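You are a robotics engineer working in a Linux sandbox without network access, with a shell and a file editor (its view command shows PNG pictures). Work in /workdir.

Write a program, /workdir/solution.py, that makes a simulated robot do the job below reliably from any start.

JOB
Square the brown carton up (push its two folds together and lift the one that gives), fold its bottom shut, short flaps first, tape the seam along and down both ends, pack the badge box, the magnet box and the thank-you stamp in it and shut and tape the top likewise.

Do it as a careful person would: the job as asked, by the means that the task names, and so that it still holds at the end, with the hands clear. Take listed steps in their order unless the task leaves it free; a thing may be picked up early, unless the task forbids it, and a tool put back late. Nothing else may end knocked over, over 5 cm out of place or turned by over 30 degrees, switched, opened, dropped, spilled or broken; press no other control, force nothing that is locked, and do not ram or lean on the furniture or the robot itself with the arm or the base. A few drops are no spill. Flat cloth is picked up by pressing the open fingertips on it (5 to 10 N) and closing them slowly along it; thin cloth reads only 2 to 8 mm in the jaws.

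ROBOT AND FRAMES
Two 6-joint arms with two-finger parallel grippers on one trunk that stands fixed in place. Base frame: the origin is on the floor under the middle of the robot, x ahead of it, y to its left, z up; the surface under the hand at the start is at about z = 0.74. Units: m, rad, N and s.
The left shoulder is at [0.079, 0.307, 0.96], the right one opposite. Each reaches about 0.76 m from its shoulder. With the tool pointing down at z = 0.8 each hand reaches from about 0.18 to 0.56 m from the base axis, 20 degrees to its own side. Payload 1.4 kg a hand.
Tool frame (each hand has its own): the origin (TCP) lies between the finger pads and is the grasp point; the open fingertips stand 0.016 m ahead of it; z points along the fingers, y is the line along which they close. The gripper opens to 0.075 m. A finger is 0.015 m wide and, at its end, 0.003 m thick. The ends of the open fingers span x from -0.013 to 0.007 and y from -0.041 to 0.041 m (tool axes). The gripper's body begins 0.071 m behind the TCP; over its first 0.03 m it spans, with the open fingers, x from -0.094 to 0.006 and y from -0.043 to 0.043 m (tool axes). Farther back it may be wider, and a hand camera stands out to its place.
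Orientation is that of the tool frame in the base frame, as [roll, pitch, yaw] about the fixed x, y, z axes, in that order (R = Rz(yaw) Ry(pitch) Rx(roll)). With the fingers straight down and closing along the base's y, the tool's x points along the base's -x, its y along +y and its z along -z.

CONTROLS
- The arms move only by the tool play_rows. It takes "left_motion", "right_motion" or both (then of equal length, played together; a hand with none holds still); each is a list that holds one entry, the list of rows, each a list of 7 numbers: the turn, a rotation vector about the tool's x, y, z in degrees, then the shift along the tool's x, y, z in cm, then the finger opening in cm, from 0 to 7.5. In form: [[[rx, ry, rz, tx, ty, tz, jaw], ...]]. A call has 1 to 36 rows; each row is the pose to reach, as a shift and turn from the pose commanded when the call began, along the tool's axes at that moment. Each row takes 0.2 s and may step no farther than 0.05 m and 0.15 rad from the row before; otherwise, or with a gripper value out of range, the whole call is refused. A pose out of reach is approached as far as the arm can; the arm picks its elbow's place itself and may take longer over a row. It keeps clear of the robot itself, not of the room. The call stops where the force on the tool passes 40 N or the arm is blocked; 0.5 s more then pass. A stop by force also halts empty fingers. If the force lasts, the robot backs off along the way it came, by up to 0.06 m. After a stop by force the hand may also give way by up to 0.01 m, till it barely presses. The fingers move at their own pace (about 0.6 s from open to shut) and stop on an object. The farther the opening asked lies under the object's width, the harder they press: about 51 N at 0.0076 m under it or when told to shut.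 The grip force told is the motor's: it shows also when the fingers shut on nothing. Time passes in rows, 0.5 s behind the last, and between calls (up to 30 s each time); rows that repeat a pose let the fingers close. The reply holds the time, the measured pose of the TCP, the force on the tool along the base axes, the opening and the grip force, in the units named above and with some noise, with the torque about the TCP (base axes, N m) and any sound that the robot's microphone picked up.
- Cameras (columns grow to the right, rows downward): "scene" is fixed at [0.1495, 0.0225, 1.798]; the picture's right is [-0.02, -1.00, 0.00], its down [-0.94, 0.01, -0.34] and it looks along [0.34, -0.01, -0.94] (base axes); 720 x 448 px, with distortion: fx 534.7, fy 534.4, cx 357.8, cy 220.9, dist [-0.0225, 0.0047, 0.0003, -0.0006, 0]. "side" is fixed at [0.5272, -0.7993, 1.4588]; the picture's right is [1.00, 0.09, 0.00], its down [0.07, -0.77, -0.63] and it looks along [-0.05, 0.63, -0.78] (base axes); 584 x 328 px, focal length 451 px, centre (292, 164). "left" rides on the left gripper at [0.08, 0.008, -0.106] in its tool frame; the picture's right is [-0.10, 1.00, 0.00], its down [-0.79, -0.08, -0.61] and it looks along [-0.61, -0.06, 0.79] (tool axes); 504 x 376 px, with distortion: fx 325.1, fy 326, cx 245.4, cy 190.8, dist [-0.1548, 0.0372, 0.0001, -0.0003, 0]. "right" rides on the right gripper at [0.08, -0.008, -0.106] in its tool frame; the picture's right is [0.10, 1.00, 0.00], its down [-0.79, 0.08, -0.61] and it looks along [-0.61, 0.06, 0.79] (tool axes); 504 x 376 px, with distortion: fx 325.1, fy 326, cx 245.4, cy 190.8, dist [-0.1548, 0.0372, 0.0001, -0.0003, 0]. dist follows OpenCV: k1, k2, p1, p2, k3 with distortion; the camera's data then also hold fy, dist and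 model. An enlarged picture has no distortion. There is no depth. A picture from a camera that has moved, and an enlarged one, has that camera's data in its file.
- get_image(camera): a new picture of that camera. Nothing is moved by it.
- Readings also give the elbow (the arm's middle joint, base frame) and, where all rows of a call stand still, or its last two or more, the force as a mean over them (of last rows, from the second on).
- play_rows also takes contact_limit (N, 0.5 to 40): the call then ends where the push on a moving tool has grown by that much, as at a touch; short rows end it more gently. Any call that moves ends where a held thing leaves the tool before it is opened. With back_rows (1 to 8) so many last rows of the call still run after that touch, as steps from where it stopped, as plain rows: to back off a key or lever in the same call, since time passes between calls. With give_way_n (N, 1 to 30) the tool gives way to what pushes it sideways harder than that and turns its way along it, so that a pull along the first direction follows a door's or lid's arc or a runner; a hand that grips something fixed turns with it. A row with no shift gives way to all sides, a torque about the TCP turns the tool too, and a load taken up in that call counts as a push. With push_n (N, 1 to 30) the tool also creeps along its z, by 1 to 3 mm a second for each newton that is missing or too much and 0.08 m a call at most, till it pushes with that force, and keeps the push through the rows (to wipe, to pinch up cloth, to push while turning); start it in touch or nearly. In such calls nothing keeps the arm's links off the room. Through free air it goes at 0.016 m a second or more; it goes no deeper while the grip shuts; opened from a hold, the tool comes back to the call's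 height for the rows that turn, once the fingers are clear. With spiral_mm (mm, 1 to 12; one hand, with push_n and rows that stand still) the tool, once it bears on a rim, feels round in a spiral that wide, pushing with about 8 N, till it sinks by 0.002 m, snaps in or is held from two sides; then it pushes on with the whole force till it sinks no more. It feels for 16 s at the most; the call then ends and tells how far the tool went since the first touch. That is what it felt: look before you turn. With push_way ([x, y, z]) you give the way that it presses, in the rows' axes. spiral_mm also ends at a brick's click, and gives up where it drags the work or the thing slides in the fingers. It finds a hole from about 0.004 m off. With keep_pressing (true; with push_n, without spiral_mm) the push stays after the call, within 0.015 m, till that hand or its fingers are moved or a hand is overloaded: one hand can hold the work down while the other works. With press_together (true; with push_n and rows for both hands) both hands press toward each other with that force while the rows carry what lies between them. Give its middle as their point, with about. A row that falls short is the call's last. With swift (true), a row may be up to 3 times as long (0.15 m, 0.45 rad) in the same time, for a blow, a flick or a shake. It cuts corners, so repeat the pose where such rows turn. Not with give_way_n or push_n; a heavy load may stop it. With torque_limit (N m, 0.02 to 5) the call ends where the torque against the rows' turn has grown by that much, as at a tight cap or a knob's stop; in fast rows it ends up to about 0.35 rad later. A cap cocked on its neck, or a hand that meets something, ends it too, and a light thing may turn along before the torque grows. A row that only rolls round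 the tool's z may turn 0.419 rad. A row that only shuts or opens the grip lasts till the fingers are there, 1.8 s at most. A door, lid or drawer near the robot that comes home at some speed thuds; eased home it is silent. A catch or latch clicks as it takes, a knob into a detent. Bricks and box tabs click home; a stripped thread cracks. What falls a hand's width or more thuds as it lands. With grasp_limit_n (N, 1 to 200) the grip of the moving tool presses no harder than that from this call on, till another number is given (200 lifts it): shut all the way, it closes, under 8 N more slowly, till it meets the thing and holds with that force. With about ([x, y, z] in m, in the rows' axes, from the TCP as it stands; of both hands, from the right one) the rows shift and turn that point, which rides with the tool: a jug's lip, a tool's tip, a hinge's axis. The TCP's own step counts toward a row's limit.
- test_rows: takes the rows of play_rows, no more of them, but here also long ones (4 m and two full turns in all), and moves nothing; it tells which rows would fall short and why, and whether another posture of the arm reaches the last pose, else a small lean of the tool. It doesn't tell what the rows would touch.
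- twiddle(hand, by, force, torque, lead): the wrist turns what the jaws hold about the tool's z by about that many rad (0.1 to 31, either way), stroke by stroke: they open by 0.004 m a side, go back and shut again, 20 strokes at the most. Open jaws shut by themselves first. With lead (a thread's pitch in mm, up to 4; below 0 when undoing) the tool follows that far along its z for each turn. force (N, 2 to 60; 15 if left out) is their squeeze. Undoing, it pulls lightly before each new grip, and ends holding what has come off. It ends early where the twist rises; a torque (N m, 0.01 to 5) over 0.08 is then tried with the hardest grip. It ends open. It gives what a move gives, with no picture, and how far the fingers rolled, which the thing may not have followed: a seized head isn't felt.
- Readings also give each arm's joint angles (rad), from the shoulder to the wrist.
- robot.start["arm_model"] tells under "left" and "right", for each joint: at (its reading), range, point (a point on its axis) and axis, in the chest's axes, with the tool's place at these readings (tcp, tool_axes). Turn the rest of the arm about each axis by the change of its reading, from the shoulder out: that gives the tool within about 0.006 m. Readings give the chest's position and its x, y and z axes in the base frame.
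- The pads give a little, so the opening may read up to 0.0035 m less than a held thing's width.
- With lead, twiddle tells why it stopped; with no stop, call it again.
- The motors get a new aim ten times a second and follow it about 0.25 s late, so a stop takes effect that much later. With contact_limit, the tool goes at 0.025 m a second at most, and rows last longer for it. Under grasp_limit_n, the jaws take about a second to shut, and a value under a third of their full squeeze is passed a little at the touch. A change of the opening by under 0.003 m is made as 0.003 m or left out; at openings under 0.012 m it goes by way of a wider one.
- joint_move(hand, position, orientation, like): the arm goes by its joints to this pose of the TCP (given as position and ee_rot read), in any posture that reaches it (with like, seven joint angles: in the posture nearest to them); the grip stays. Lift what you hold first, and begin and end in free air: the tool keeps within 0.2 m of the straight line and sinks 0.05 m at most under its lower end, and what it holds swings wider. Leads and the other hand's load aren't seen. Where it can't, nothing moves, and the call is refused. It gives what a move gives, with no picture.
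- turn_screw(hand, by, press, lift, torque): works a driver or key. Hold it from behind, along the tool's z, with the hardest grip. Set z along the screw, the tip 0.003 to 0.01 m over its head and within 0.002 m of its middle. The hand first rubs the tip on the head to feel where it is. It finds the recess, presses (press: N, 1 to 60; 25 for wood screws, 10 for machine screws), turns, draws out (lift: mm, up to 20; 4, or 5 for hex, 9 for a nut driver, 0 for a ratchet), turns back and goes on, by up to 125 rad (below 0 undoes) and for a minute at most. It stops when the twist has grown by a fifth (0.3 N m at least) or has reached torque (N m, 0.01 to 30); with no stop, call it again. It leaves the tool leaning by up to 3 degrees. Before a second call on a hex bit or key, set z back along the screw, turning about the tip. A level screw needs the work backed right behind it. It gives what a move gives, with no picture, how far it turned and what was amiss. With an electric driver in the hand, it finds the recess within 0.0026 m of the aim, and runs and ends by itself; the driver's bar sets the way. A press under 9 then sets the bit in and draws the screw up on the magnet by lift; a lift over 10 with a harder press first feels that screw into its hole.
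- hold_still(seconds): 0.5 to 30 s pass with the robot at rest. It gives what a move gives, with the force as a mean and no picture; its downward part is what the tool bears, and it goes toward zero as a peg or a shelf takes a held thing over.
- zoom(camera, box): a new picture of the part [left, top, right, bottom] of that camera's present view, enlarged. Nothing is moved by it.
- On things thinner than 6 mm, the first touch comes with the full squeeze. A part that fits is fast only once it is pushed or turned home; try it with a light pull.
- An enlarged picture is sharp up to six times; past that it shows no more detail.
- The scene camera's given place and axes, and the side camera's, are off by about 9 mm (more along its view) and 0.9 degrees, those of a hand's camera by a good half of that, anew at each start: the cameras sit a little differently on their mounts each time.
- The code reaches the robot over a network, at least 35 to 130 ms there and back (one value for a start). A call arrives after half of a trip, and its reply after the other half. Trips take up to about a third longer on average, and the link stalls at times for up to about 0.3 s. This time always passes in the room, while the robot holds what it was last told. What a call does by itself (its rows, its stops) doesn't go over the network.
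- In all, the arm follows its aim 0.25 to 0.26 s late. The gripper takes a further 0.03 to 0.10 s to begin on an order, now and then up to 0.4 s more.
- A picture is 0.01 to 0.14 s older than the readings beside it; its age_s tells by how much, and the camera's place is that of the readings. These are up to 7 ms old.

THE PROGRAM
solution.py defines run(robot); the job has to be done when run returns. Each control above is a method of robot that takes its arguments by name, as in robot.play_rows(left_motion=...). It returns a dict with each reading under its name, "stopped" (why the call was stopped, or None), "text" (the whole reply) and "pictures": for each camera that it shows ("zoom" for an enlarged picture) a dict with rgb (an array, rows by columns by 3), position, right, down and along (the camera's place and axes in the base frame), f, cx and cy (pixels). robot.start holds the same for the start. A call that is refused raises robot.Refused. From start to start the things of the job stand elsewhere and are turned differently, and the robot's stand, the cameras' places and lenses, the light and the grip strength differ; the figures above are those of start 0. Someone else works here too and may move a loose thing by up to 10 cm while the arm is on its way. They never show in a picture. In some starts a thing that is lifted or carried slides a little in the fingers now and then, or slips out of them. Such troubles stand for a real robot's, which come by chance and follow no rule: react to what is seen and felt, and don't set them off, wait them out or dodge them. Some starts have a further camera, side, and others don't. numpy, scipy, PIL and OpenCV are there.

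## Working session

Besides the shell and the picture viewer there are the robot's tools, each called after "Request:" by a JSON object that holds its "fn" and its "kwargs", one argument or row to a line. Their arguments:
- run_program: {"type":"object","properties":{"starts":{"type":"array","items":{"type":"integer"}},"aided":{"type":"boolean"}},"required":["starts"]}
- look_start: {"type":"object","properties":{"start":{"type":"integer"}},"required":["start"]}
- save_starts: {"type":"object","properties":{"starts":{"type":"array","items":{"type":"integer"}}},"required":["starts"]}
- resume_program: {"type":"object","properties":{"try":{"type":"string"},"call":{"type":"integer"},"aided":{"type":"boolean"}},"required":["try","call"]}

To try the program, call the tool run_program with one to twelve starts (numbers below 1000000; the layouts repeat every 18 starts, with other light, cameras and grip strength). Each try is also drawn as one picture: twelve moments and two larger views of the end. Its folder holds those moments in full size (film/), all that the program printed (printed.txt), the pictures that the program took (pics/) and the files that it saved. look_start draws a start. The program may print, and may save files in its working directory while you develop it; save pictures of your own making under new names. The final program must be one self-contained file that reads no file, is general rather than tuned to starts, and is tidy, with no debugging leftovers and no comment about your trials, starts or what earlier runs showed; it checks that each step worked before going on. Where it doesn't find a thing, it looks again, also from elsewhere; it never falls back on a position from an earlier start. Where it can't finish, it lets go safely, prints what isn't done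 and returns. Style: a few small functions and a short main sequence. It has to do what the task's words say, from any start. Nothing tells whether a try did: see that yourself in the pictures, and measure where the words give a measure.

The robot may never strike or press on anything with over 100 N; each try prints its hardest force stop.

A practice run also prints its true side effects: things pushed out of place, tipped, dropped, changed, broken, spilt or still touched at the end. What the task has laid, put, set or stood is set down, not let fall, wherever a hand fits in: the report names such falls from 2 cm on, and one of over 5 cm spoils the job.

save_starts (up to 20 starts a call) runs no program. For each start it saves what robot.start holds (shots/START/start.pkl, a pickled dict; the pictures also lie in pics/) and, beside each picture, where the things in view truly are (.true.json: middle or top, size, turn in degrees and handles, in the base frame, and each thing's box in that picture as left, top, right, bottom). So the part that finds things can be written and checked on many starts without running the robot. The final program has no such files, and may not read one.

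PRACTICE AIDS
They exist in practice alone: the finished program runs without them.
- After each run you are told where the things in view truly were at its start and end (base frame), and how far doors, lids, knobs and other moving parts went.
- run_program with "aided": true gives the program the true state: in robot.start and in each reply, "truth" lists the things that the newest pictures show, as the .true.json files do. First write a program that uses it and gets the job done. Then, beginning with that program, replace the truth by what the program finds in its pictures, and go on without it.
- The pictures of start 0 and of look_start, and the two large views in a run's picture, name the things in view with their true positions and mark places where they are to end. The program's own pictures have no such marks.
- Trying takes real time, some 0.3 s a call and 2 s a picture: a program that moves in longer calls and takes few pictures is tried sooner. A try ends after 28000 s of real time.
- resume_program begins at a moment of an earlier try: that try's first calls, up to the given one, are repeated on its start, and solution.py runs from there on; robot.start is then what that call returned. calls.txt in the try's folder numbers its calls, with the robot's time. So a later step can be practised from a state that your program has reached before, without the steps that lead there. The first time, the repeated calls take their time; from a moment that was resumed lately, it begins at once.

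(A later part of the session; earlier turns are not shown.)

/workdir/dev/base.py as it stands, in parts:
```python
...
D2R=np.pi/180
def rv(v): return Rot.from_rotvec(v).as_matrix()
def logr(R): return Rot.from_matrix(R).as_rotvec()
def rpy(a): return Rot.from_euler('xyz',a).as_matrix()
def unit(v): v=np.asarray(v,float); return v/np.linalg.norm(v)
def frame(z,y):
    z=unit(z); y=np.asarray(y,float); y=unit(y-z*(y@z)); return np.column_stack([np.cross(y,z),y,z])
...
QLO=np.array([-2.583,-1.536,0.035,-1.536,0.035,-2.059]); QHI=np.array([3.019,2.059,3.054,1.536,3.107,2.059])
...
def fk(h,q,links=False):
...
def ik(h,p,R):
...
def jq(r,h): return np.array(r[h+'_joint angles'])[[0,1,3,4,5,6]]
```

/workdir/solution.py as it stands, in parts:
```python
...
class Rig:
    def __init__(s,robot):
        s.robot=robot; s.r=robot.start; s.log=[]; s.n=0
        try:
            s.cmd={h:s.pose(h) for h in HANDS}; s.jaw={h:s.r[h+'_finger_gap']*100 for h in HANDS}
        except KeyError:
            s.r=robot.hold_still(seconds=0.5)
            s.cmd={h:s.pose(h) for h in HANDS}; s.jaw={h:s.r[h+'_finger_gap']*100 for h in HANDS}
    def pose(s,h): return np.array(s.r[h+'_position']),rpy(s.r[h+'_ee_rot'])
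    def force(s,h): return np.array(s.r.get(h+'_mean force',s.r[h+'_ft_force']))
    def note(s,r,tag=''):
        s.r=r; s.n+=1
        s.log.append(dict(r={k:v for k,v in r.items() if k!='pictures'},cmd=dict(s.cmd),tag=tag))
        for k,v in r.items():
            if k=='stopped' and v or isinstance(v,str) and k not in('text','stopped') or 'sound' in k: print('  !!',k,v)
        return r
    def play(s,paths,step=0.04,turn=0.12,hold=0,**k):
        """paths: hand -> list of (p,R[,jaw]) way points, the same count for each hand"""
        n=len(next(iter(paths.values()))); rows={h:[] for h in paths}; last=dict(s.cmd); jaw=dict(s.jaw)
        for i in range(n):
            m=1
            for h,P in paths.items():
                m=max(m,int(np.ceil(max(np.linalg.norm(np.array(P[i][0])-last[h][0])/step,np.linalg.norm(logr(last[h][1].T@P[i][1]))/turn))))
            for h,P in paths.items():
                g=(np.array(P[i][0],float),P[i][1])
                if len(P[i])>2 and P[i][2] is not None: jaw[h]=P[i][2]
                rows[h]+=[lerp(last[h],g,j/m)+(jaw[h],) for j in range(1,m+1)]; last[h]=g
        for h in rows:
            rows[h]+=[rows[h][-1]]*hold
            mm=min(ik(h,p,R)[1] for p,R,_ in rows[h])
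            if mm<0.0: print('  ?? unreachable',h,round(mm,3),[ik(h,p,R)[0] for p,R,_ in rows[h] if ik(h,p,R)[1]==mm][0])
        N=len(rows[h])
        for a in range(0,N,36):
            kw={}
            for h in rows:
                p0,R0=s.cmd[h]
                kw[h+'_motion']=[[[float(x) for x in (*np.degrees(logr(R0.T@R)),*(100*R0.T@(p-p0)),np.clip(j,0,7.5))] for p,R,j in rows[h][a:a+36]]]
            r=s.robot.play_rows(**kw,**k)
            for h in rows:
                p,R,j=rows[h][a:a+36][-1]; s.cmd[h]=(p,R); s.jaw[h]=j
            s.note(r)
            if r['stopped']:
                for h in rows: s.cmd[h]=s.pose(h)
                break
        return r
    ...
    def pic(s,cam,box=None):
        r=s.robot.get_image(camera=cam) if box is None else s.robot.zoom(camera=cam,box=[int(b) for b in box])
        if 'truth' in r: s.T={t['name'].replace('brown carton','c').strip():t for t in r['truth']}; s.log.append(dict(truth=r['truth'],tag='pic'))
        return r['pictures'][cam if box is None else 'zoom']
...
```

View /workdir/v/m.png

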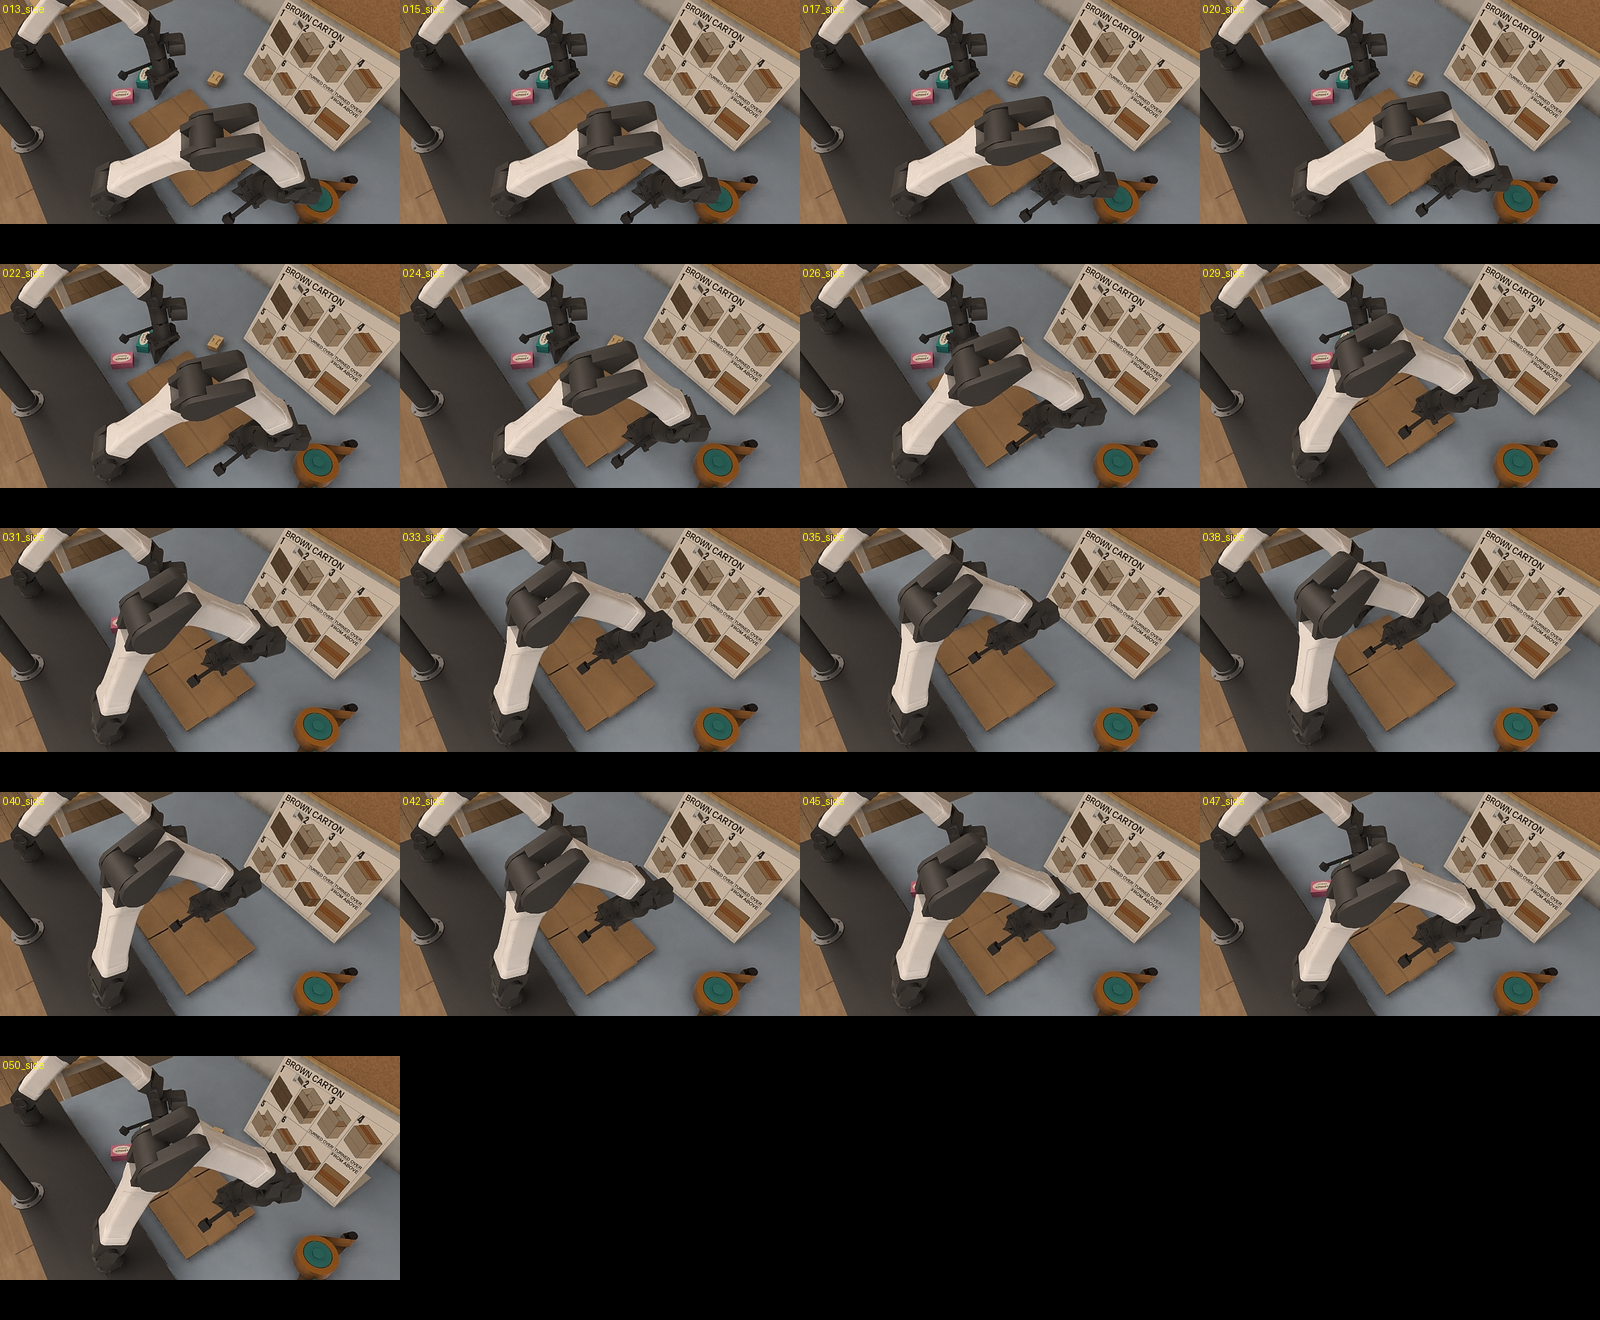

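```bash
cd /workdir; cat > dev/rig.py <<'EOF'
HANDS=('left','right')
_LOG=open('log.txt','w')
def log(*a): print(*a,file=_LOG,flush=True)
def lerp(a,b,t):
    return (a[0]+(b[0]-a[0])*t, a[1]@rv(logr(a[1].T@b[1])*t))
BAND=np.radians([0.3,1.3,1.0,1.2,0.95,0.85])
class Rig:
    def __init__(s,robot):
        s.robot=robot; s.r=robot.start; s.log=[]; s.T=truth(s.r)
        s.cmd={}; s.aim={}; s.lead={}; s.jaw={}
        if 'left_position' not in s.r: s.r=robot.hold_still(seconds=0.5)
        for h in HANDS: s.resync(h); s.jaw[h]=s.r[h+'_finger_gap']*100
    def state(s): return pickle.dumps((s.cmd,s.aim,s.lead,s.jaw))
    def resync(s,h): s.cmd[h]=s.aim[h]=s.pose(h); s.lead[h]=np.zeros(6)
    def pose(s,h): return np.array(s.r[h+'_position']),rpy(s.r[h+'_ee_rot'])
    def force(s,h): return np.array(s.r.get(h+'_mean force',s.r[h+'_ft_force']))
    def note(s,r,tag=''):
        s.r=r
        if 'truth' in r: s.T.update(truth(r))
        s.log.append(dict(r={k:v for k,v in r.items() if k!='pictures'},cmd=dict(s.cmd),aim=dict(s.aim),lead=dict(s.lead),jaw=dict(s.jaw),tag=tag))
        for k,v in r.items():
            if k=='stopped' and v or isinstance(v,str) and k not in('text','stopped') or 'sound' in k: log('  !!',len(s.log),k,v)
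        return r
    def send(s,rows,**k):
        out={h:[] for h in rows}; last=dict(s.cmd)
        for i in range(len(next(iter(rows.values())))):
            m=max(int(max(np.linalg.norm(rows[h][i][0]-last[h][0])/0.048,np.linalg.norm(logr(last[h][1].T@rows[h][i][1]))/0.145))+1 for h in rows)
            for h in rows:
                out[h]+=[lerp(last[h],rows[h][i],j/m)+(rows[h][i][2],) for j in range(1,m+1)]; last[h]=rows[h][i]
        N=len(out[h]); size=int(np.ceil(N/np.ceil(N/36)))
        for a in range(0,N,size):
            kw={}
            for h in out:
                p0,R0=s.cmd[h]
                kw[h+'_motion']=[[[float(x) for x in (*np.degrees(logr(R0.T@R)),*(100*R0.T@(p-p0)),np.clip(j,0,7.5))] for p,R,j in out[h][a:a+size]]]
            r=s.robot.play_rows(**kw,**k)
            for h in out:
                p,R,j=out[h][a:a+size][-1]; s.cmd[h]=(p,R); s.jaw[h]=j
            s.note(r)
            if r['stopped']:
                for h in out: s.resync(h)
                break
        return r
    def play(s,paths,step=0.03,turn=0.1,hold=0,joint=False,**k):
        """paths: hand -> list of (p,R[,jaw]) way points, the same count for each hand"""
        n=len(next(iter(paths.values()))); rows={h:[] for h in paths}; jaw=dict(s.jaw)
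        for i in range(n):
            m=1
            for h,P in paths.items():
                m=max(m,int(np.ceil(max(np.linalg.norm(np.array(P[i][0])-s.aim[h][0])/step,np.linalg.norm(logr(s.aim[h][1].T@P[i][1]))/turn))))
                if joint: m=max(m,int(np.abs(ik(h,*P[i][:2])[0]-ik(h,*s.aim[h])[0]).max()/turn))
            for h,P in paths.items():
                g=(np.array(P[i][0],float),P[i][1])
                if len(P[i])>2 and P[i][2] is not None: jaw[h]=P[i][2]
                q0=qa=ik(h,*s.aim[h])[0]; qb=ik(h,*g)[0]; bad=None
                for j in range(1,m+1):
                    q,mm=(qa+(qb-qa)*j/m,1) if joint else ik(h,*lerp(s.aim[h],g,j/m))
                    if mm<0 or np.abs(q-q0).max()>0.5: bad=q
                    s.lead[h]=np.clip(s.lead[h]+6*(q-q0),np.minimum(-BAND,s.lead[h]),np.maximum(BAND,s.lead[h])); q0=q
                    rows[h].append(fk(h,np.clip(q+s.lead[h],QLO+0.005,QHI-0.005))+(jaw[h],))
                if bad is not None: log('  ?? unreachable',h,g[0],bad)
                s.aim[h]=g
        for h in rows: rows[h]+=[rows[h][-1]]*hold
        return s.send(rows,**k)
    def go(s,h,p,R=None,jaw=None,**k):
        return s.play({h:[(p,s.aim[h][1] if R is None else R,jaw)]},**k)
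    def by(s,h,d,**k): return s.go(h,s.aim[h][0]+d,**k)
    def grip(s,h,jaw,hold=3,**k): return s.send({h:[s.cmd[h]+(jaw,)]*hold},**k)
    def jump(s,h,p,R):
        r=s.robot.joint_move(hand=h,position=[float(x) for x in p],orientation=[float(x) for x in Rot.from_matrix(R).as_euler('xyz')])
        s.cmd[h]=s.aim[h]=(np.array(p,float),R); s.lead[h]=np.zeros(6); return s.note(r)
    def err(s,h):
        a=s.pose(h); return a[0]-s.aim[h][0], logr(a[1]@s.aim[h][1].T)
    def settle(s,hands=HANDS,n=2,tol=0.0015):
        for i in range(n):
            rows={}
            for h in hands:
                e,w=s.err(h)
                if np.linalg.norm(e)<tol and np.linalg.norm(w)<tol*10: continue
                qa=ik(h,*s.aim[h])[0]; e=qa-ik(h,*s.pose(h))[0]; pull=s.lead[h]+e
                new=np.where((pull*e>0)&(np.abs(pull)>0.7*BAND),pull,0.9*BAND*np.sign(e))
                s.lead[h]=np.where(np.abs(e)>0.12*BAND,new,s.lead[h])
                rows[h]=[fk(h,np.clip(qa+s.lead[h],QLO+0.005,QHI-0.005))+(s.jaw[h],)]*2
            if not rows: break
            s.send(rows)
    def show(s,tag,hands=HANDS):
        t=f"#{len(s.log)} {tag} t={s.r['time']}"
        for h in hands:
            e,w=s.err(h); t+=f" |{h[0]} {np.round(s.pose(h)[0]*1000).astype(int)} e{np.round(e*1000).astype(int)}{np.round(np.degrees(w)).astype(int)} F{np.round(s.force(h)).astype(int)} g{s.r[h+'_finger_gap']*1000:.1f}"
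        log(t)
    def pic(s,cam,box=None):
        r=s.robot.get_image(camera=cam) if box is None else s.robot.zoom(camera=cam,box=[int(b) for b in box])
        if 'truth' in r: s.T.update(truth(r))
        p=r['pictures'][cam if box is None else 'zoom']
        s.log.append(dict(truth=r.get('truth'),tag='pic',cam=cam,box=box,cmd=dict(s.cmd),aim=dict(s.aim),lead=dict(s.lead),jaw=dict(s.jaw),r={k:v for k,v in s.r.items() if k!='pictures'}))
        return p
    def zoom_at(s,cam,p,size):
        c=s.cams[cam] if hasattr(s,'cams') and cam in s.cams else None
        if c is None:
            c=s.robot.start['pictures'].get(cam) if cam in('scene','side') else None
            if c is None: c=s.pic(cam)
            s.cams={**getattr(s,'cams',{}),cam:c}
        d=np.array(p)-c['position']; z=d@c['along']; u=c['cx']+c['f']*(d@c['right'])/z; v=c['cy']+c['f']*(d@c['down'])/z; w=c['f']*size/z/2
        H,W=c['rgb'].shape[:2]
        return s.pic(cam,[max(0,u-w*1.4),max(0,v-w*.9),min(W,u+w*1.4),min(H,v+w*.9)])
    def save(s): pickle.dump(s.log,open('log.pkl','wb'))
def truth(r): return {t['name'].replace('brown carton','c').strip():t for t in r.get('truth',[])}
def angles(T): return ' '.join(f"{k[2]}{'B' if 'bottom' in k else 'T' if 'top' in k else 'W'}={t['now']:.0f}" for k,t in sorted(T.items(),key=lambda kt:(kt[0].split()[2:],kt[0])) if 'now' in t)
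EOF
cat > dev/e3.py <<'EOF'
def run(robot):
    g=Rig(robot); T=g.T
    b=T['c back wall']; a=-unit(b['axis']); u=np.cross(Z,a)   # a: bottom->top, u: right fold -> left fold
    RF=np.array(b['pivot']); RF[2]=0.747; LF=RF+0.37*u; HG=RF+0.15*u
    tl=15*D2R; tr=35*D2R
    RL=frame(-Z*np.cos(tl)-u*np.sin(tl),u); RR=frame(-Z*np.cos(tr)+u*np.sin(tr),u)
    def tip(p,R): return p-0.017*R[:,2]
    l0=LF+0.015*u; l0[2]=0.741; r0=RF-0.015*u; r0[2]=0.742
    g.play({'left':[(tip(l0+0.12*Z,RL),RL,0),(tip(l0+0.02*Z,RL),RL)],'right':[(tip(r0+0.12*Z,RR),RR,0),(tip(r0+0.02*Z,RR),RR)]},hold=3); g.show('above')
    g.settle(); g.show('above')
    g.play({'left':[(tip(l0,RL),RL)],'right':[(tip(r0,RR),RR)]},hold=2,step=0.005); g.show('down')
    for k in range(4):
        g.play({'left':[(g.aim['left'][0]-0.007*u,RL)],'right':[(g.aim['right'][0]+0.009*u,RR)]},step=0.004,hold=2); g.show('in'); log(angles(g.T))
    g.pic('right')
    g.by('left',-0.008*Z)
    cr=g.aim['right']
    for th in (3,6,10,20,30,45,60,75,90,105,115):
        t=th*D2R
        g.go('right',cr[0]+u*(0.15*(1-np.cos(t))-0.012*min(1,th/45))+Z*0.15*np.sin(t),step=0.01,hold=1); g.show('arc%d'%th)
        if th in(10,30,60,90,115): g.pic('side'); g.pic('left')
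        log('  ',angles(g.T),g.T['c back wall']['pivot'])
    for k in range(4):
        g.by('right',-0.03*u,step=0.01,hold=2); log(angles(g.T))
    g.note(robot.hold_still(seconds=5)); g.pic('side'); log(angles(g.T))
    g.save()
EOF
cat > b.sh <<'EOF'
cat dev/base.py dev/rig.py "$@" > solution.py; python3 -c "import ast;ast.parse(open('solution.py').read())"
EOF
cat > l.sh <<'EOF'
d=$(ls -d runs/* | sort -t/ -k2 -n | tail -1); echo $d; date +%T; cat $d/log.txt | tail -${1:-80}
EOF
chmod +x b.sh l.sh; ./b.sh dev/e3.py
```

```text
(no output)
```

Request:
{"fn": "run_program", "kwargs": {
  "starts": [1],
  "aided": true
}}

```text
start 1: the program ran to its end; ended at 43 s after 37 calls; force stops 0; side effects: order carton right is still touched; order carton left is still touched; picture: runs/006_start1/film.png
truly, at the start (base frame, m): brown carton middle [0.357, -0.127, 0.742], turned -89.0 degrees; badge box middle [0.262, 0.081, 0.755], turned 151.0 degrees; brown carton inside top [0.312, -0.127, 0.818], turned -89.0 degrees; magnet box middle [0.373, 0.115, 0.757], turned -135.0 degrees; thank-you stamp middle [0.578, -0.041, 0.752], turned -154.0 degrees; brown carton back wall middle [0.358, -0.277, 0.751], turned to 178.0 degrees (shut 90.0, open 0.0); brown carton back bottom flap middle [0.269, -0.277, 0.751], turned to 0.0 degrees (shut 90.0, open 0.0); brown carton front bottom flap middle [0.268, -0.128, 0.742], turned to 0.0 degrees (shut 90.0, open 0.0); brown carton left wall middle [0.356, -0.092, 0.748], turned to 2.0 degrees (shut 90.0, open 0.0); brown carton back top flap middle [0.447, -0.276, 0.751], turned to 0.0 degrees (shut 90.0, open 0.0); brown carton left bottom flap middle [0.271, -0.092, 0.748], turned to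 0.0 degrees (shut 90.0, open 0.0); brown carton front top flap middle [0.445, -0.126, 0.742], turned to 0.0 degrees (shut 90.0, open 0.0); brown carton left top flap middle [0.441, -0.091, 0.748], turned to 0.0 degrees (shut 90.0, open 0.0); teal tape gun middle [0.479, -0.595, 0.769], turned 20.0 degrees
truly, at the end (base frame, m): brown carton middle [0.329, -0.067, 0.781], turned -82.0 degrees; badge box middle [0.259, 0.087, 0.755], turned 152.0 degrees; brown carton inside top [0.282, -0.045, 0.853], turned -82.0 degrees; magnet box middle [0.372, 0.117, 0.757], turned -137.0 degrees; thank-you stamp middle [0.578, -0.041, 0.752], turned -154.0 degrees; brown carton left wall middle [0.325, -0.032, 0.775], turned to 2.1 degrees (shut 90.0, open 0.0); brown carton right wall middle [0.352, -0.237, 0.851], turned to 2.0 degrees (shut 90.0, open 0.0); brown carton left top flap middle [0.409, -0.021, 0.775], turned to 0.0 degrees (shut 90.0, open 0.0); brown carton left bottom flap middle [0.241, -0.043, 0.775], turned to 0.0 degrees (shut 90.0, open 0.0); brown carton right bottom flap middle [0.268, -0.248, 0.851], turned to -0.0 degrees (shut 90.0, open 0.0); brown carton back wall middle [0.348, -0.202, 0.844], turned to 178.0 degrees (shut 90.0, open 0.0); brown carton front top flap middle [0.418, -0.055, 0.781], turned to -0.0 degrees (shut 90.0, open 0.0); brown carton front bottom flap middle [0.241, -0.079, 0.781], turned to -0.0 degrees (shut 90.0, open 0.0); brown carton back bottom flap middle [0.26, -0.214, 0.844], turned to 0.0 degrees (shut 90.0, open 0.0); brown carton back top flap middle [0.436, -0.19, 0.844], turned to 0.0 degrees (shut 90.0, open 0.0); teal tape gun middle [0.479, -0.595, 0.769], turned 20.0 degrees
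truly, parts that move: brown carton back wall turns from 90 (shut) to 0 (open) degrees: 178 at the start, 178 to 178 on the way, 178 at the end; brown carton back bottom flap turns from 90 (shut) to 0 (open) degrees: 0 at the start, 0 to 0 on the way, 0 at the end; brown carton front bottom flap turns from 90 (shut) to 0 (open) degrees: 0 at the start, 0 to 0 on the way, -0 at the end; brown carton left wall turns from 90 (shut) to 0 (open) degrees: 2 at the start, 2 to 2.1 on the way, 2.1 at the end; brown carton back top flap turns from 90 (shut) to 0 (open) degrees: 0 at the start, 0 to 0 on the way, 0 at the end; brown carton left bottom flap turns from 90 (shut) to 0 (open) degrees: 0 at the start, 0 to 0 on the way, 0 at the end; brown carton front top flap turns from 90 (shut) to 0 (open) degrees: 0 at the start, 0 to 0 on the way, -0 at the end; brown carton left top flap turns from 90 (shut) to 0 (open) degrees: 0 at the start, 0 to 0 on the way, 0 at the end
```

```bash
cd /workdir; ./l.sh; ./m.py -c 4 -w 380
```

```text
runs/006_start1
23:09:27
#1 above t=3.6 |l [353   2 776] e[-3  0 -2][0 0 0] F[0 0 1] g0.0 |r [ 356 -413  774] e[-3 -2 -2][0 0 0] F[0 0 1] g0.0
#3 above t=5.5 |l [355   2 778] e[0 0 1][0 0 0] F[-3  1  0] g0.0 |r [ 359 -412  775] e[ 0 -1 -1][0 0 0] F[-2  1  0] g0.0
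#4 down t=7.5 |l [355   3 758] e[0 1 1][0 0 0] F[0 0 1] g0.0 |r [ 362 -413  757] e[ 2 -1  1][ 0 -1  0] F[-1  0  1] g0.0
#5 in t=9.1 |l [354  -1 759] e[-1  4  1][0 1 0] F[-2  3  2] g0.0 |r [ 358 -406  755] e[-1 -3 -1][0 0 0] F[ 2 -4  1] g0.0
bB=0 fB=0 lB=0 bT=0 fT=0 lT=0 bW=178 lW=2
#6 in t=10.7 |l [353 -10 759] e[-2  2  1][0 1 0] F[-2  2  1] g0.0 |r [ 358 -397  755] e[-1 -4 -1][0 0 0] F[ 2 -4  1] g0.0
bB=0 fB=0 lB=0 bT=0 fT=0 lT=0 bW=178 lW=2
#7 in t=12.2 |l [353 -14 759] e[-2  5  1][1 1 0] F[-3  3  2] g0.0 |r [ 359 -389  755] e[ 0 -5 -1][-1  0  0] F[ 1 -4  1] g0.0
bB=0 fB=0 lB=0 bT=0 fT=0 lT=0 bW=178 lW=2
#8 in t=13.8 |l [353 -16 759] e[-2 10  1][1 1 0] F[-3  4  2] g0.0 |r [ 359 -384  755] e[ 0 -8 -1][-1 -1  0] F[ 1 -6  1] g0.0
bB=0 fB=0 lB=0 bT=0 fT=0 lT=0 bW=178 lW=2
#11 arc3 t=15.6 |l [353 -16 758] e[-2  9  9][1 1 0] F[-2  6 10] g0.0 |r [ 359 -384  756] e[ 0 -7 -7][-1 -1  0] F[ 1 -3 -2] g0.0
   bB=0 fB=0 lB=0 rB=-0 bT=0 fT=0 lT=0 bW=178 lW=2 rW=2 [0.36, -0.379, 0.75]
#12 arc6 t=16.6 |l [353 -16 758] e[-2  9  9][1 1 0] F[-2  6  8] g0.0 |r [ 359 -384  767] e[ 0 -7 -5][-1 -1  0] F[-1 -2 -2] g0.0
   bB=0 fB=0 lB=0 rB=-0 bT=0 fT=-0 lT=0 bW=178 lW=2 rW=2 [0.359, -0.379, 0.76]
#13 arc10 t=17.8 |l [353 -16 758] e[-2  9  9][1 1 0] F[-2  5  9] g0.0 |r [ 360 -383  777] e[ 1 -7 -5][-1 -1  0] F[ 0 -2 -2] g0.0
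   bB=0 fB=-0 lB=0 rB=-0 bT=0 fT=-0 lT=0 bW=178 lW=2 rW=2 [0.361, -0.379, 0.77]
#16 arc20 t=19.3 |l [353 -16 758] e[-2  9  9][2 1 0] F[-2  6 10] g0.0 |r [ 362 -381  801] e[ 3 -9 -6][-2 -1  0] F[ 0 -2 -1] g0.0
   bB=0 fB=-0 lB=0 rB=-0 bT=0 fT=-0 lT=0 bW=178 lW=2 rW=2 [0.362, -0.376, 0.795]
#17 arc30 t=20.7 |l [353 -16 758] e[-2  9  9][2 1 0] F[-1  6 10] g0.0 |r [ 364 -376  824] e[  5 -13  -7][-2 -2  0] F[ 1 -4 -2] g0.0
   bB=0 fB=-0 lB=0 rB=-0 bT=0 fT=-0 lT=0 bW=178 lW=2 rW=2 [0.365, -0.372, 0.817]
#20 arc45 t=22.4 |l [353 -16 758] e[-2  9  9][2 1 0] F[-2  6  9] g0.0 |r [ 368 -368  855] e[ 10 -24  -7][-4 -4  0] F[ 2 -8  0] g0.0
   bB=0 fB=-0 lB=0 rB=-0 bT=0 fT=-0 lT=0 bW=178 lW=2 rW=2 [0.369, -0.364, 0.849]
#21 arc60 t=23.9 |l [353 -16 758] e[-2  9  9][2 1 0] F[-2  5 10] g0.0 |r [ 372 -358  880] e[ 14 -46  -6][-9 -5  0] F[  2 -14   4] g0.0
   bB=0 fB=-0 lB=0 rB=-0 bT=0 fT=-0 lT=0 bW=178 lW=2 rW=2 [0.373, -0.357, 0.873]
#24 arc75 t=25.6 |l [353 -16 758] e[-2  9  9][2 1 0] F[ 0  6 10] g0.0 |r [ 394 -349  894] e[ 36 -72  -7][-15 -11   0] F[  3 -20   5] g0.0
   bB=0 fB=-0 lB=0 rB=-0 bT=0 fT=-0 lT=0 bW=178 lW=2 rW=2 [0.396, -0.349, 0.888]
#25 arc90 t=27.2 |l [353 -14 758] e[-2 12  9][2 1 1] F[ 0  7 12] g0.0 |r [ 425 -333  907] e[ 67 -96   1][-20 -19  -2] F[  5 -24  10] g0.0
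   bB=0 fB=-0 lB=0 rB=-0 bT=0 fT=-0 lT=0 bW=178 lW=2 rW=2 [0.43, -0.335, 0.902]
#28 arc105 t=29.0 |l [335  15 758] e[-20  40   8][9 5 1] F[-2 11 12] g0.0 |r [ 463 -277  923] e[106 -78  22][-17 -28  -5] F[  6 -17   9] g0.0
   bB=0 fB=-0 lB=0 rB=-0 bT=0 fT=-0 lT=0 bW=178 lW=2 rW=2 [0.47, -0.276, 0.921]
#29 arc115 t=30.4 |l [314  43 757] e[-41  69   7][16 10  0] F[-3 14 14] g0.0 |r [ 456 -248  910] e[100 -74  18][-14 -25  -6] F[  8 -20  12] g0.0
   bB=0 fB=-0 lB=0 rB=-0 bT=0 fT=-0 lT=0 bW=178 lW=2 rW=2 [0.464, -0.246, 0.909]
bB=0 fB=-0 lB=0 rB=-0 bT=0 fT=-0 lT=0 bW=178 lW=2 rW=2
bB=0 fB=-0 lB=0 rB=-0 bT=0 fT=-0 lT=0 bW=178 lW=2 rW=2
bB=0 fB=-0 lB=0 rB=-0 bT=0 fT=-0 lT=0 bW=178 lW=2 rW=2
bB=0 fB=-0 lB=0 rB=-0 bT=0 fT=-0 lT=0 bW=178 lW=2 rW=2
bB=0 fB=-0 lB=0 rB=-0 bT=0 fT=-0 lT=0 bW=178 lW=2 rW=2
runs/006_start1 12 (1520, 750)
```

View /workdir/v/m.png

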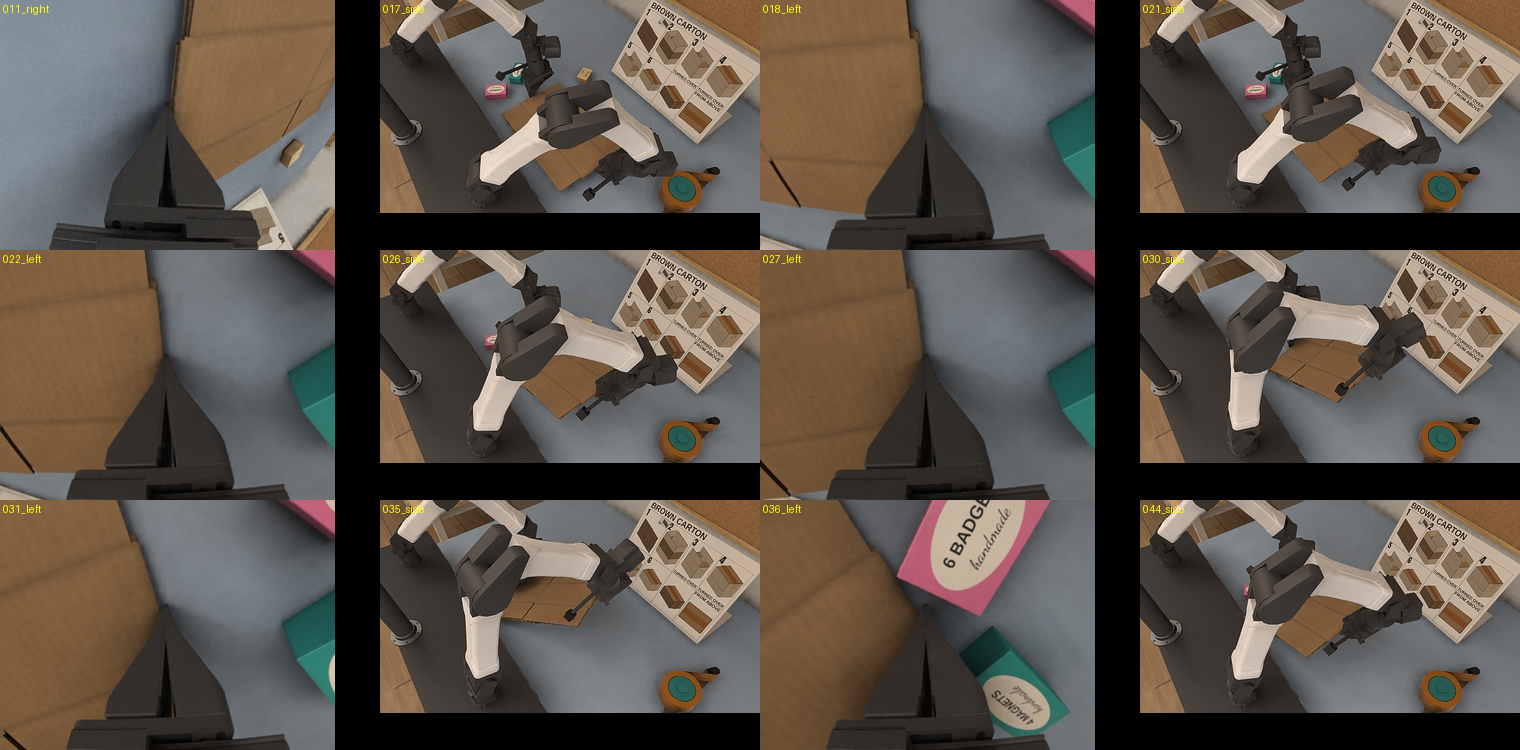

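```bash
cd /workdir; cat >> dev/base.py <<'EOF'
def jac(h,q,at=None):
    p,R,P,ax=fk(h,q,True)
    return np.vstack([np.cross(ax,(p if at is None else at)-P).T,ax.T])
EOF
cat > dev/t_stiff.py <<'EOF'
exec(open('dev/base.py').read())
A=[];B=[]
for run in ['006_start1','004_start13']:
  for e in pickle.load(open(f'runs/{run}/log.pkl','rb')):
    if e['tag']=='pic': continue
    r=e['r']
    for h in ('left','right'):
        q=jq(r,h); qc=ik(h,*e['cmd'][h])[0]
        w=np.r_[r[h+'_ft_force'],r[h+'_moment']]
        A.append(q-qc); B.append(jac(h,q).T@w)
A=np.array(A);B=np.array(B)
for j in range(6):
    k=np.polyfit(A[:,j],B[:,j],1); print(j,k,np.std(B[:,j]-np.polyval(k,A[:,j])),np.abs(B[:,j]).max())
EOF
python3 dev/t_stiff.py
```

```text
0 [70.2541  0.0049] 0.4156850855395895 8.375440531730444
1 [18.0812 -0.2688] 1.0506547046945205 4.859098441173575
2 [53.9727 -0.0571] 0.5166640721865561 5.967120561767587
3 [7.9816 0.0723] 0.6604201591536903 3.5139228584249835
4 [9.0506 0.0161] 0.19450203384066322 3.44158923592485
5 [ 5.604 -0.041] 0.09688414846303217 1.029794885120313
```

```bash
cd /workdir; python3 - <<'EOF'
s=open('dev/rig.py').read()
s=s.replace("BAND=np.radians","KP=np.array([80,80,80,10,10,10.])\nBAND=np.radians")
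s=s.replace("s.cmd={}; s.aim={}; s.lead={}; s.jaw={}","s.cmd={}; s.aim={}; s.lead={}; s.jaw={}; s.push={}")
s=s.replace("s.lead[h]=np.zeros(6)\n    def pose","s.lead[h]=np.zeros(6); s.push[h]=np.zeros(6)\n    def command(s,h,q,w): return fk(h,np.clip(q+s.lead[h]+jac(h,q).T@w/KP,QLO+0.005,QHI-0.005))\n    def pose")
s=s.replace("def play(s,paths,step=0.03,turn=0.1,hold=0,joint=False,**k):","def play(s,paths,step=0.03,turn=0.1,hold=0,joint=False,rows_min=1,**k):")
s=s.replace("            m=1\n            for h,P in paths.items():","            m=rows_min\n            for h,P in paths.items():")
s=s.replace("q0=qa=ik(h,*s.aim[h])[0]; qb=ik(h,*g)[0]; bad=None","q0=qa=ik(h,*s.aim[h])[0]; qb=ik(h,*g)[0]; bad=None\n                wa=s.push[h]; wb=np.r_[P[i][3],np.zeros(3)][:6] if len(P[i])>3 else wa")
s=s.replace("rows[h].append(fk(h,np.clip(q+s.lead[h],QLO+0.005,QHI-0.005))+(jaw[h],))","rows[h].append(s.command(h,q,wa+(wb-wa)*j/m)+(jaw[h],))")
s=s.replace("                s.aim[h]=g\n","                s.aim[h]=g; s.push[h]=wb\n")
s=s.replace("rows[h]=[fk(h,np.clip(qa+s.lead[h],QLO+0.005,QHI-0.005))+(s.jaw[h],)]*2","rows[h]=[s.command(h,qa,s.push[h])+(s.jaw[h],)]*2")
s=s.replace("lead=dict(s.lead),","lead=dict(s.lead),push=dict(s.push),")
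s+='''def wr(F,R,at=0.012):
    F=np.array(F,float); return np.r_[F,np.cross(at*R[:,2],F)]
'''
open('dev/rig.py','w').write(s)
EOF
cat > dev/e4.py <<'EOF'
def run(robot):
    g=Rig(robot); T=g.T
    def geo():
        b=T['c back wall']; a=-unit(b['axis']); u=np.cross(Z,a); RF=np.array(b['pivot']); RF[2]=0.747; return a,u,RF,RF+0.37*u
    def tip(p,R): return p-0.017*R[:,2]
    a,u,RF,LF=geo()
    # close looks at both folds
    def cam_pose(h,c,at,up):
        al=unit(at-c); Rc=frame(al,-np.array(up,float)); sg=1 if h=='right' else -1
        Rt=np.array([[0.1*sg,1,0],[-0.79,0.08*sg,-0.61],[-0.61,0.06*sg,0.79]]).T; Rt=frame(Rt[:,2],Rt[:,1])
        R=Rc@Rt.T; return c-R@[0.08,-0.008*sg,-0.106],R
    for (tl,tr) in ((15,35),(45,10),(5,5),(45,45)):
        a,u,RF,LF=geo(); log('config',tl,tr,RF,a)
        tl*=D2R; tr*=D2R
        RL=frame(-Z*np.cos(tl)-u*np.sin(tl),u); RR=frame(-Z*np.cos(tr)+u*np.sin(tr),u)
        l0=LF+0.015*u; l0[2]=0.741; r0=RF-0.015*u; r0[2]=0.742
        N=np.zeros(3)
        g.play({'left':[(tip(l0+0.10*Z,RL),RL,0,N),(tip(l0+0.02*Z,RL),RL)],'right':[(tip(r0+0.10*Z,RR),RR,0,N),(tip(r0+0.02*Z,RR),RR)]},hold=3)
        g.play({'left':[(tip(l0,RL),RL)],'right':[(tip(r0,RR),RR)]},hold=2,step=0.005)
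        l0=l0-0.014*u; r0=r0+0.014*u
        for F in (3,10,18,26,32):
            g.play({'left':[(tip(l0,RL),RL,0,wr(-F*u-1*Z,RL))],'right':[(tip(r0,RR),RR,0,wr(F*u-1*Z,RR))]},rows_min=5,hold=2); g.show('in'); log('     ',angles(g.T),g.T['c back wall']['pivot'])
            if T['c left wall']['now']>4: break
        g.pic('right',[170,100,330,220]); g.pic('left',[170,100,330,220])
        if T['c left wall']['now']>4: break
        g.play({'left':[(tip(l0,RL),RL,0,N),(tip(l0+0.015*u+0.02*Z,RL),RL)],'right':[(tip(r0,RR),RR,0,N),(tip(r0-0.015*u+0.02*Z,RR),RR)]},rows_min=5)
    g.save()
EOF
./b.sh dev/e4.py
```

```text
(no output)
```

Request:
{"fn": "run_program", "kwargs": {
  "starts": [1],
  "aided": true
}}

```text
start 1: the program ran to its end; ended at 73 s after 40 calls; force stops 0; side effects: none; picture: runs/007_start1/film.png
truly, at the start (base frame, m): brown carton middle [0.357, -0.127, 0.742], turned -89.0 degrees; badge box middle [0.262, 0.081, 0.755], turned 151.0 degrees; brown carton inside top [0.312, -0.127, 0.818], turned -89.0 degrees; magnet box middle [0.373, 0.115, 0.757], turned -135.0 degrees; thank-you stamp middle [0.578, -0.041, 0.752], turned -154.0 degrees; brown carton back wall middle [0.358, -0.277, 0.751], turned to 178.0 degrees (shut 90.0, open 0.0); brown carton back bottom flap middle [0.269, -0.277, 0.751], turned to 0.0 degrees (shut 90.0, open 0.0); brown carton front bottom flap middle [0.268, -0.128, 0.742], turned to 0.0 degrees (shut 90.0, open 0.0); brown carton left wall middle [0.356, -0.092, 0.748], turned to 2.0 degrees (shut 90.0, open 0.0); brown carton back top flap middle [0.447, -0.276, 0.751], turned to 0.0 degrees (shut 90.0, open 0.0); brown carton left bottom flap middle [0.271, -0.092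, 0.748], turned to 0.0 degrees (shut 90.0, open 0.0); brown carton front top flap middle [0.445, -0.126, 0.742], turned to 0.0 degrees (shut 90.0, open 0.0); brown carton left top flap middle [0.441, -0.091, 0.748], turned to 0.0 degrees (shut 90.0, open 0.0); teal tape gun middle [0.479, -0.595, 0.769], turned 20.0 degrees
truly, at the end (base frame, m): brown carton middle [0.378, -0.115, 0.742], turned -94.0 degrees; badge box middle [0.262, 0.081, 0.755], turned 151.0 degrees; brown carton inside top [0.334, -0.112, 0.818], turned -94.0 degrees; magnet box middle [0.373, 0.115, 0.757], turned -135.0 degrees; thank-you stamp middle [0.578, -0.041, 0.752], turned -154.0 degrees; brown carton right wall middle [0.365, -0.3, 0.744], turned to 2.0 degrees (shut 90.0, open 0.0); brown carton left wall middle [0.381, -0.08, 0.748], turned to 2.0 degrees (shut 90.0, open 0.0); brown carton left bottom flap middle [0.296, -0.074, 0.748], turned to 0.0 degrees (shut 90.0, open 0.0); brown carton right bottom flap middle [0.28, -0.293, 0.744], turned to -0.0 degrees (shut 90.0, open 0.0); brown carton back wall middle [0.367, -0.265, 0.751], turned to 178.0 degrees (shut 90.0, open 0.0); brown carton left top flap middle [0.465, -0.086, 0.748], turned to 0.0 degrees (shut 90.0, open 0.0); brown carton back top flap middle [0.456, -0.271, 0.751], turned to 0.0 degrees (shut 90.0, open 0.0); brown carton back bottom flap middle [0.279, -0.258, 0.751], turned to 0.0 degrees (shut 90.0, open 0.0); brown carton front bottom flap middle [0.29, -0.109, 0.742], turned to 0.0 degrees (shut 90.0, open 0.0); brown carton front top flap middle [0.467, -0.122, 0.742], turned to 0.0 degrees (shut 90.0, open 0.0); teal tape gun middle [0.479, -0.595, 0.769], turned 20.0 degrees
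truly, parts that move: brown carton back wall turns from 90 (shut) to 0 (open) degrees: 178 at the start, 178 to 178 on the way, 178 at the end; brown carton back bottom flap turns from 90 (shut) to 0 (open) degrees: 0 at the start, 0 to 0 on the way, 0 at the end; brown carton front bottom flap turns from 90 (shut) to 0 (open) degrees: 0 at the start, 0 to 0 on the way, 0 at the end; brown carton left wall turns from 90 (shut) to 0 (open) degrees: 2 at the start, 2 to 2 on the way, 2 at the end; brown carton back top flap turns from 90 (shut) to 0 (open) degrees: 0 at the start, 0 to 0 on the way, 0 at the end; brown carton left bottom flap turns from 90 (shut) to 0 (open) degrees: 0 at the start, 0 to 0 on the way, 0 at the end; brown carton front top flap turns from 90 (shut) to 0 (open) degrees: 0 at the start, 0 to 0 on the way, 0 at the end; brown carton left top flap turns from 90 (shut) to 0 (open) degrees: 0 at the start, 0 to 0 on the way, 0 at the end
```

```bash
cd /workdir; ./l.sh; ./m.py -c 4 -w 380
```

```text
runs/007_start1
23:12:43
config 15 35 [ 0.359 -0.387  0.747] [ 1.    0.01 -0.  ]
#3 in t=7.4 |l [358 -19 760] e[ 3 -7  3][-1 -1  0] F[-2  3  1] g0.0 |r [ 353 -389  756] e[-6  9  0][2 1 0] F[ 2 -2 -1] g0.0
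      bB=0 fB=0 lB=0 bT=0 fT=0 lT=0 bW=178 lW=2 [0.359, -0.383, 0.749]
#4 in t=9.4 |l [359 -21 761] e[ 4 -9  4][-1 -1  0] F[-2 10  1] g0.0 |r [ 353 -387  756] e[-6 11  0][2 1 0] F[  1 -10   0] g0.0
      bB=0 fB=0 lB=0 bT=0 fT=0 lT=0 bW=178 lW=2 [0.359, -0.383, 0.749]
#5 in t=11.3 |l [359 -23 762] e[  4 -12   5][-2 -1  0] F[-2 18  1] g0.0 |r [ 353 -384  756] e[-6 14  0][3 1 0] F[  1 -18  -1] g0.0
      bB=0 fB=0 lB=0 bT=0 fT=0 lT=0 bW=178 lW=2 [0.358, -0.383, 0.749]
#6 in t=13.3 |l [361 -26 763] e[  5 -14   5][-2 -1  0] F[-2 25  1] g0.0 |r [ 352 -381  756] e[-7 16  1][3 2 0] F[  0 -24  -1] g0.0
      bB=0 fB=0 lB=0 bT=0 fT=0 lT=0 bW=178 lW=2 [0.358, -0.383, 0.749]
#7 in t=15.3 |l [361 -27 763] e[  6 -16   6][-3 -2  0] F[-1 31  1] g0.0 |r [ 353 -380  757] e[-6 18  1][ 4  2 -1] F[  0 -30  -1] g0.0
      bB=0 fB=0 lB=0 bT=0 fT=0 lT=0 bW=178 lW=2 [0.359, -0.383, 0.749]
config 45 10 [ 0.359 -0.384  0.747] [ 0.9988 -0.0499 -0.    ]
#13 in t=26.0 |l [377  -7 756] e[-1 -6  3][-1 -1 -1] F[-3  2  1] g0.0 |r [ 353 -381  756] e[-6  7 -3][1 1 0] F[ 2 -2 -1] g0.0
      bB=0 fB=0 lB=0 bT=0 fT=0 lT=0 bW=178 lW=2 rW=2 [0.359, -0.379, 0.749]
#14 in t=27.9 |l [378  -9 757] e[-1 -8  4][-1 -1 -1] F[-2  9  2] g0.0 |r [ 353 -379  756] e[-6  9 -3][2 1 0] F[ 1 -9 -1] g0.0
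      bB=0 fB=0 lB=0 bT=0 fT=0 lT=0 bW=178 lW=2 rW=2 [0.359, -0.379, 0.749]
#15 in t=29.9 |l [378 -11 757] e[  0 -10   4][-2 -1 -1] F[-1 18  3] g0.0 |r [ 352 -377  756] e[-6 11 -2][2 1 0] F[  1 -17   0] g0.0
      bB=0 fB=0 lB=0 bT=0 fT=0 lT=0 bW=178 lW=2 rW=2 [0.359, -0.379, 0.749]
#16 in t=31.9 |l [379 -13 758] e[  1 -12   5][-2 -1 -1] F[-1 24  2] g0.0 |r [ 352 -375  756] e[-6 13 -2][3 1 0] F[ -1 -24  -1] g0.0
      bB=0 fB=0 lB=0 bT=0 fT=0 lT=0 bW=178 lW=2 rW=2 [0.358, -0.379, 0.749]
#17 in t=33.8 |l [380 -14 760] e[  2 -13   6][-2 -1 -1] F[ 0 30  2] g0.0 |r [ 353 -373  757] e[-6 15 -2][3 1 0] F[ -1 -30  -1] g0.0
      bB=0 fB=0 lB=0 bT=0 fT=0 lT=0 bW=178 lW=2 rW=2 [0.358, -0.379, 0.749]
config 5 5 [ 0.358 -0.379  0.747] [ 0.9976 -0.0698 -0.    ]
#23 in t=43.9 |l [387 -15 759] e[ 3 -7  1][-1 -1  0] F[-3  4  1] g0.0 |r [ 353 -377  756] e[-5  4 -3][1 1 0] F[ 2 -2  0] g0.0
      bB=0 fB=0 lB=0 bT=0 fT=0 lT=0 bW=178 lW=2 rW=2 [0.358, -0.375, 0.749]
#24 in t=45.9 |l [387 -17 760] e[  3 -10   2][-1 -1  0] F[-1 11  1] g0.0 |r [ 352 -375  756] e[-6  7 -3][1 1 0] F[ 1 -9  0] g0.0
      bB=0 fB=0 lB=0 bT=0 fT=0 lT=0 bW=178 lW=2 rW=2 [0.358, -0.375, 0.749]
#25 in t=47.8 |l [388 -20 761] e[  4 -13   3][-2 -2  0] F[ 1 17  1] g0.0 |r [ 352 -373  756] e[-5  9 -2][2 1 0] F[  0 -17   0] g0.0
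      bB=0 fB=0 lB=0 bT=0 fT=0 lT=0 bW=178 lW=2 rW=2 [0.358, -0.375, 0.749]
#26 in t=49.8 |l [388 -23 761] e[  4 -15   3][-2 -2  0] F[ 1 24  1] g0.0 |r [ 353 -371  756] e[-5 11 -2][2 1 0] F[  0 -25   0] g0.0
      bB=0 fB=0 lB=0 bT=0 fT=0 lT=0 bW=178 lW=2 rW=2 [0.358, -0.375, 0.749]
  !! 27 stopped stopped in row 7 (right hand): the arm was blocked (hand on something outside); the commanded pose is now the measured one
  !! 27 stopped in row 7 (right hand) the arm was blocked (hand on something outside); the commanded pose is now the measured one
#27 in t=51.9 |l [387 -17 760] e[0 0 0][0 0 0] F[ 1 32  0] g0.0 |r [ 350 -376  757] e[0 0 0][0 0 0] F[  0 -31   0] g0.0
      bB=0 fB=0 lB=0 bT=0 fT=0 lT=0 bW=178 lW=2 rW=2 [0.357, -0.375, 0.749]
config 45 45 [ 0.357 -0.375  0.747] [ 0.9976 -0.0698 -0.    ]
#33 in t=62.0 |l [386  -3 755] e[  2 -10   2][-2 -1  0] F[-2  4  2] g0.0 |r [ 356 -380  754] e[ 0  8 -1][ 2  0 -1] F[ 1 -7  1] g0.0
      bB=0 fB=0 lB=0 bT=0 fT=0 lT=0 bW=178 lW=2 rW=2 [0.357, -0.374, 0.749]
#34 in t=64.0 |l [387  -5 756] e[  3 -12   3][-2 -1  0] F[-1 11  3] g0.0 |r [ 356 -379  754] e[0 9 0][ 2  0 -1] F[  1 -13   1] g0.0
      bB=0 fB=0 lB=0 bT=0 fT=0 lT=0 bW=178 lW=2 rW=2 [0.357, -0.374, 0.749]
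#35 in t=65.9 |l [387  -7 757] e[  3 -14   4][-2 -1  0] F[ 0 18  3] g0.0 |r [ 357 -377  754] e[ 1 11  0][ 3  0 -1] F[ -1 -19  -1] g0.0
      bB=0 fB=0 lB=0 bT=0 fT=0 lT=0 bW=178 lW=2 rW=2 [0.357, -0.374, 0.749]
#36 in t=67.9 |l [387  -9 758] e[  3 -16   5][-3 -1  0] F[-1 25  2] g0.0 |r [ 356 -374  755] e[ 0 14  1][ 3  0 -1] F[ -2 -25  -1] g0.0
      bB=0 fB=0 lB=0 bT=0 fT=0 lT=0 bW=178 lW=2 rW=2 [0.358, -0.374, 0.749]
#37 in t=69.9 |l [388 -10 759] e[  4 -18   6][-3 -2  0] F[ 0 31  2] g0.0 |r [ 356 -373  756] e[ 0 15  1][ 3  0 -1] F[ -3 -30  -1] g0.0
      bB=0 fB=0 lB=0 bT=0 fT=0 lT=0 bW=178 lW=2 rW=2 [0.358, -0.374, 0.749]
runs/007_start1 8 (1520, 500)
```

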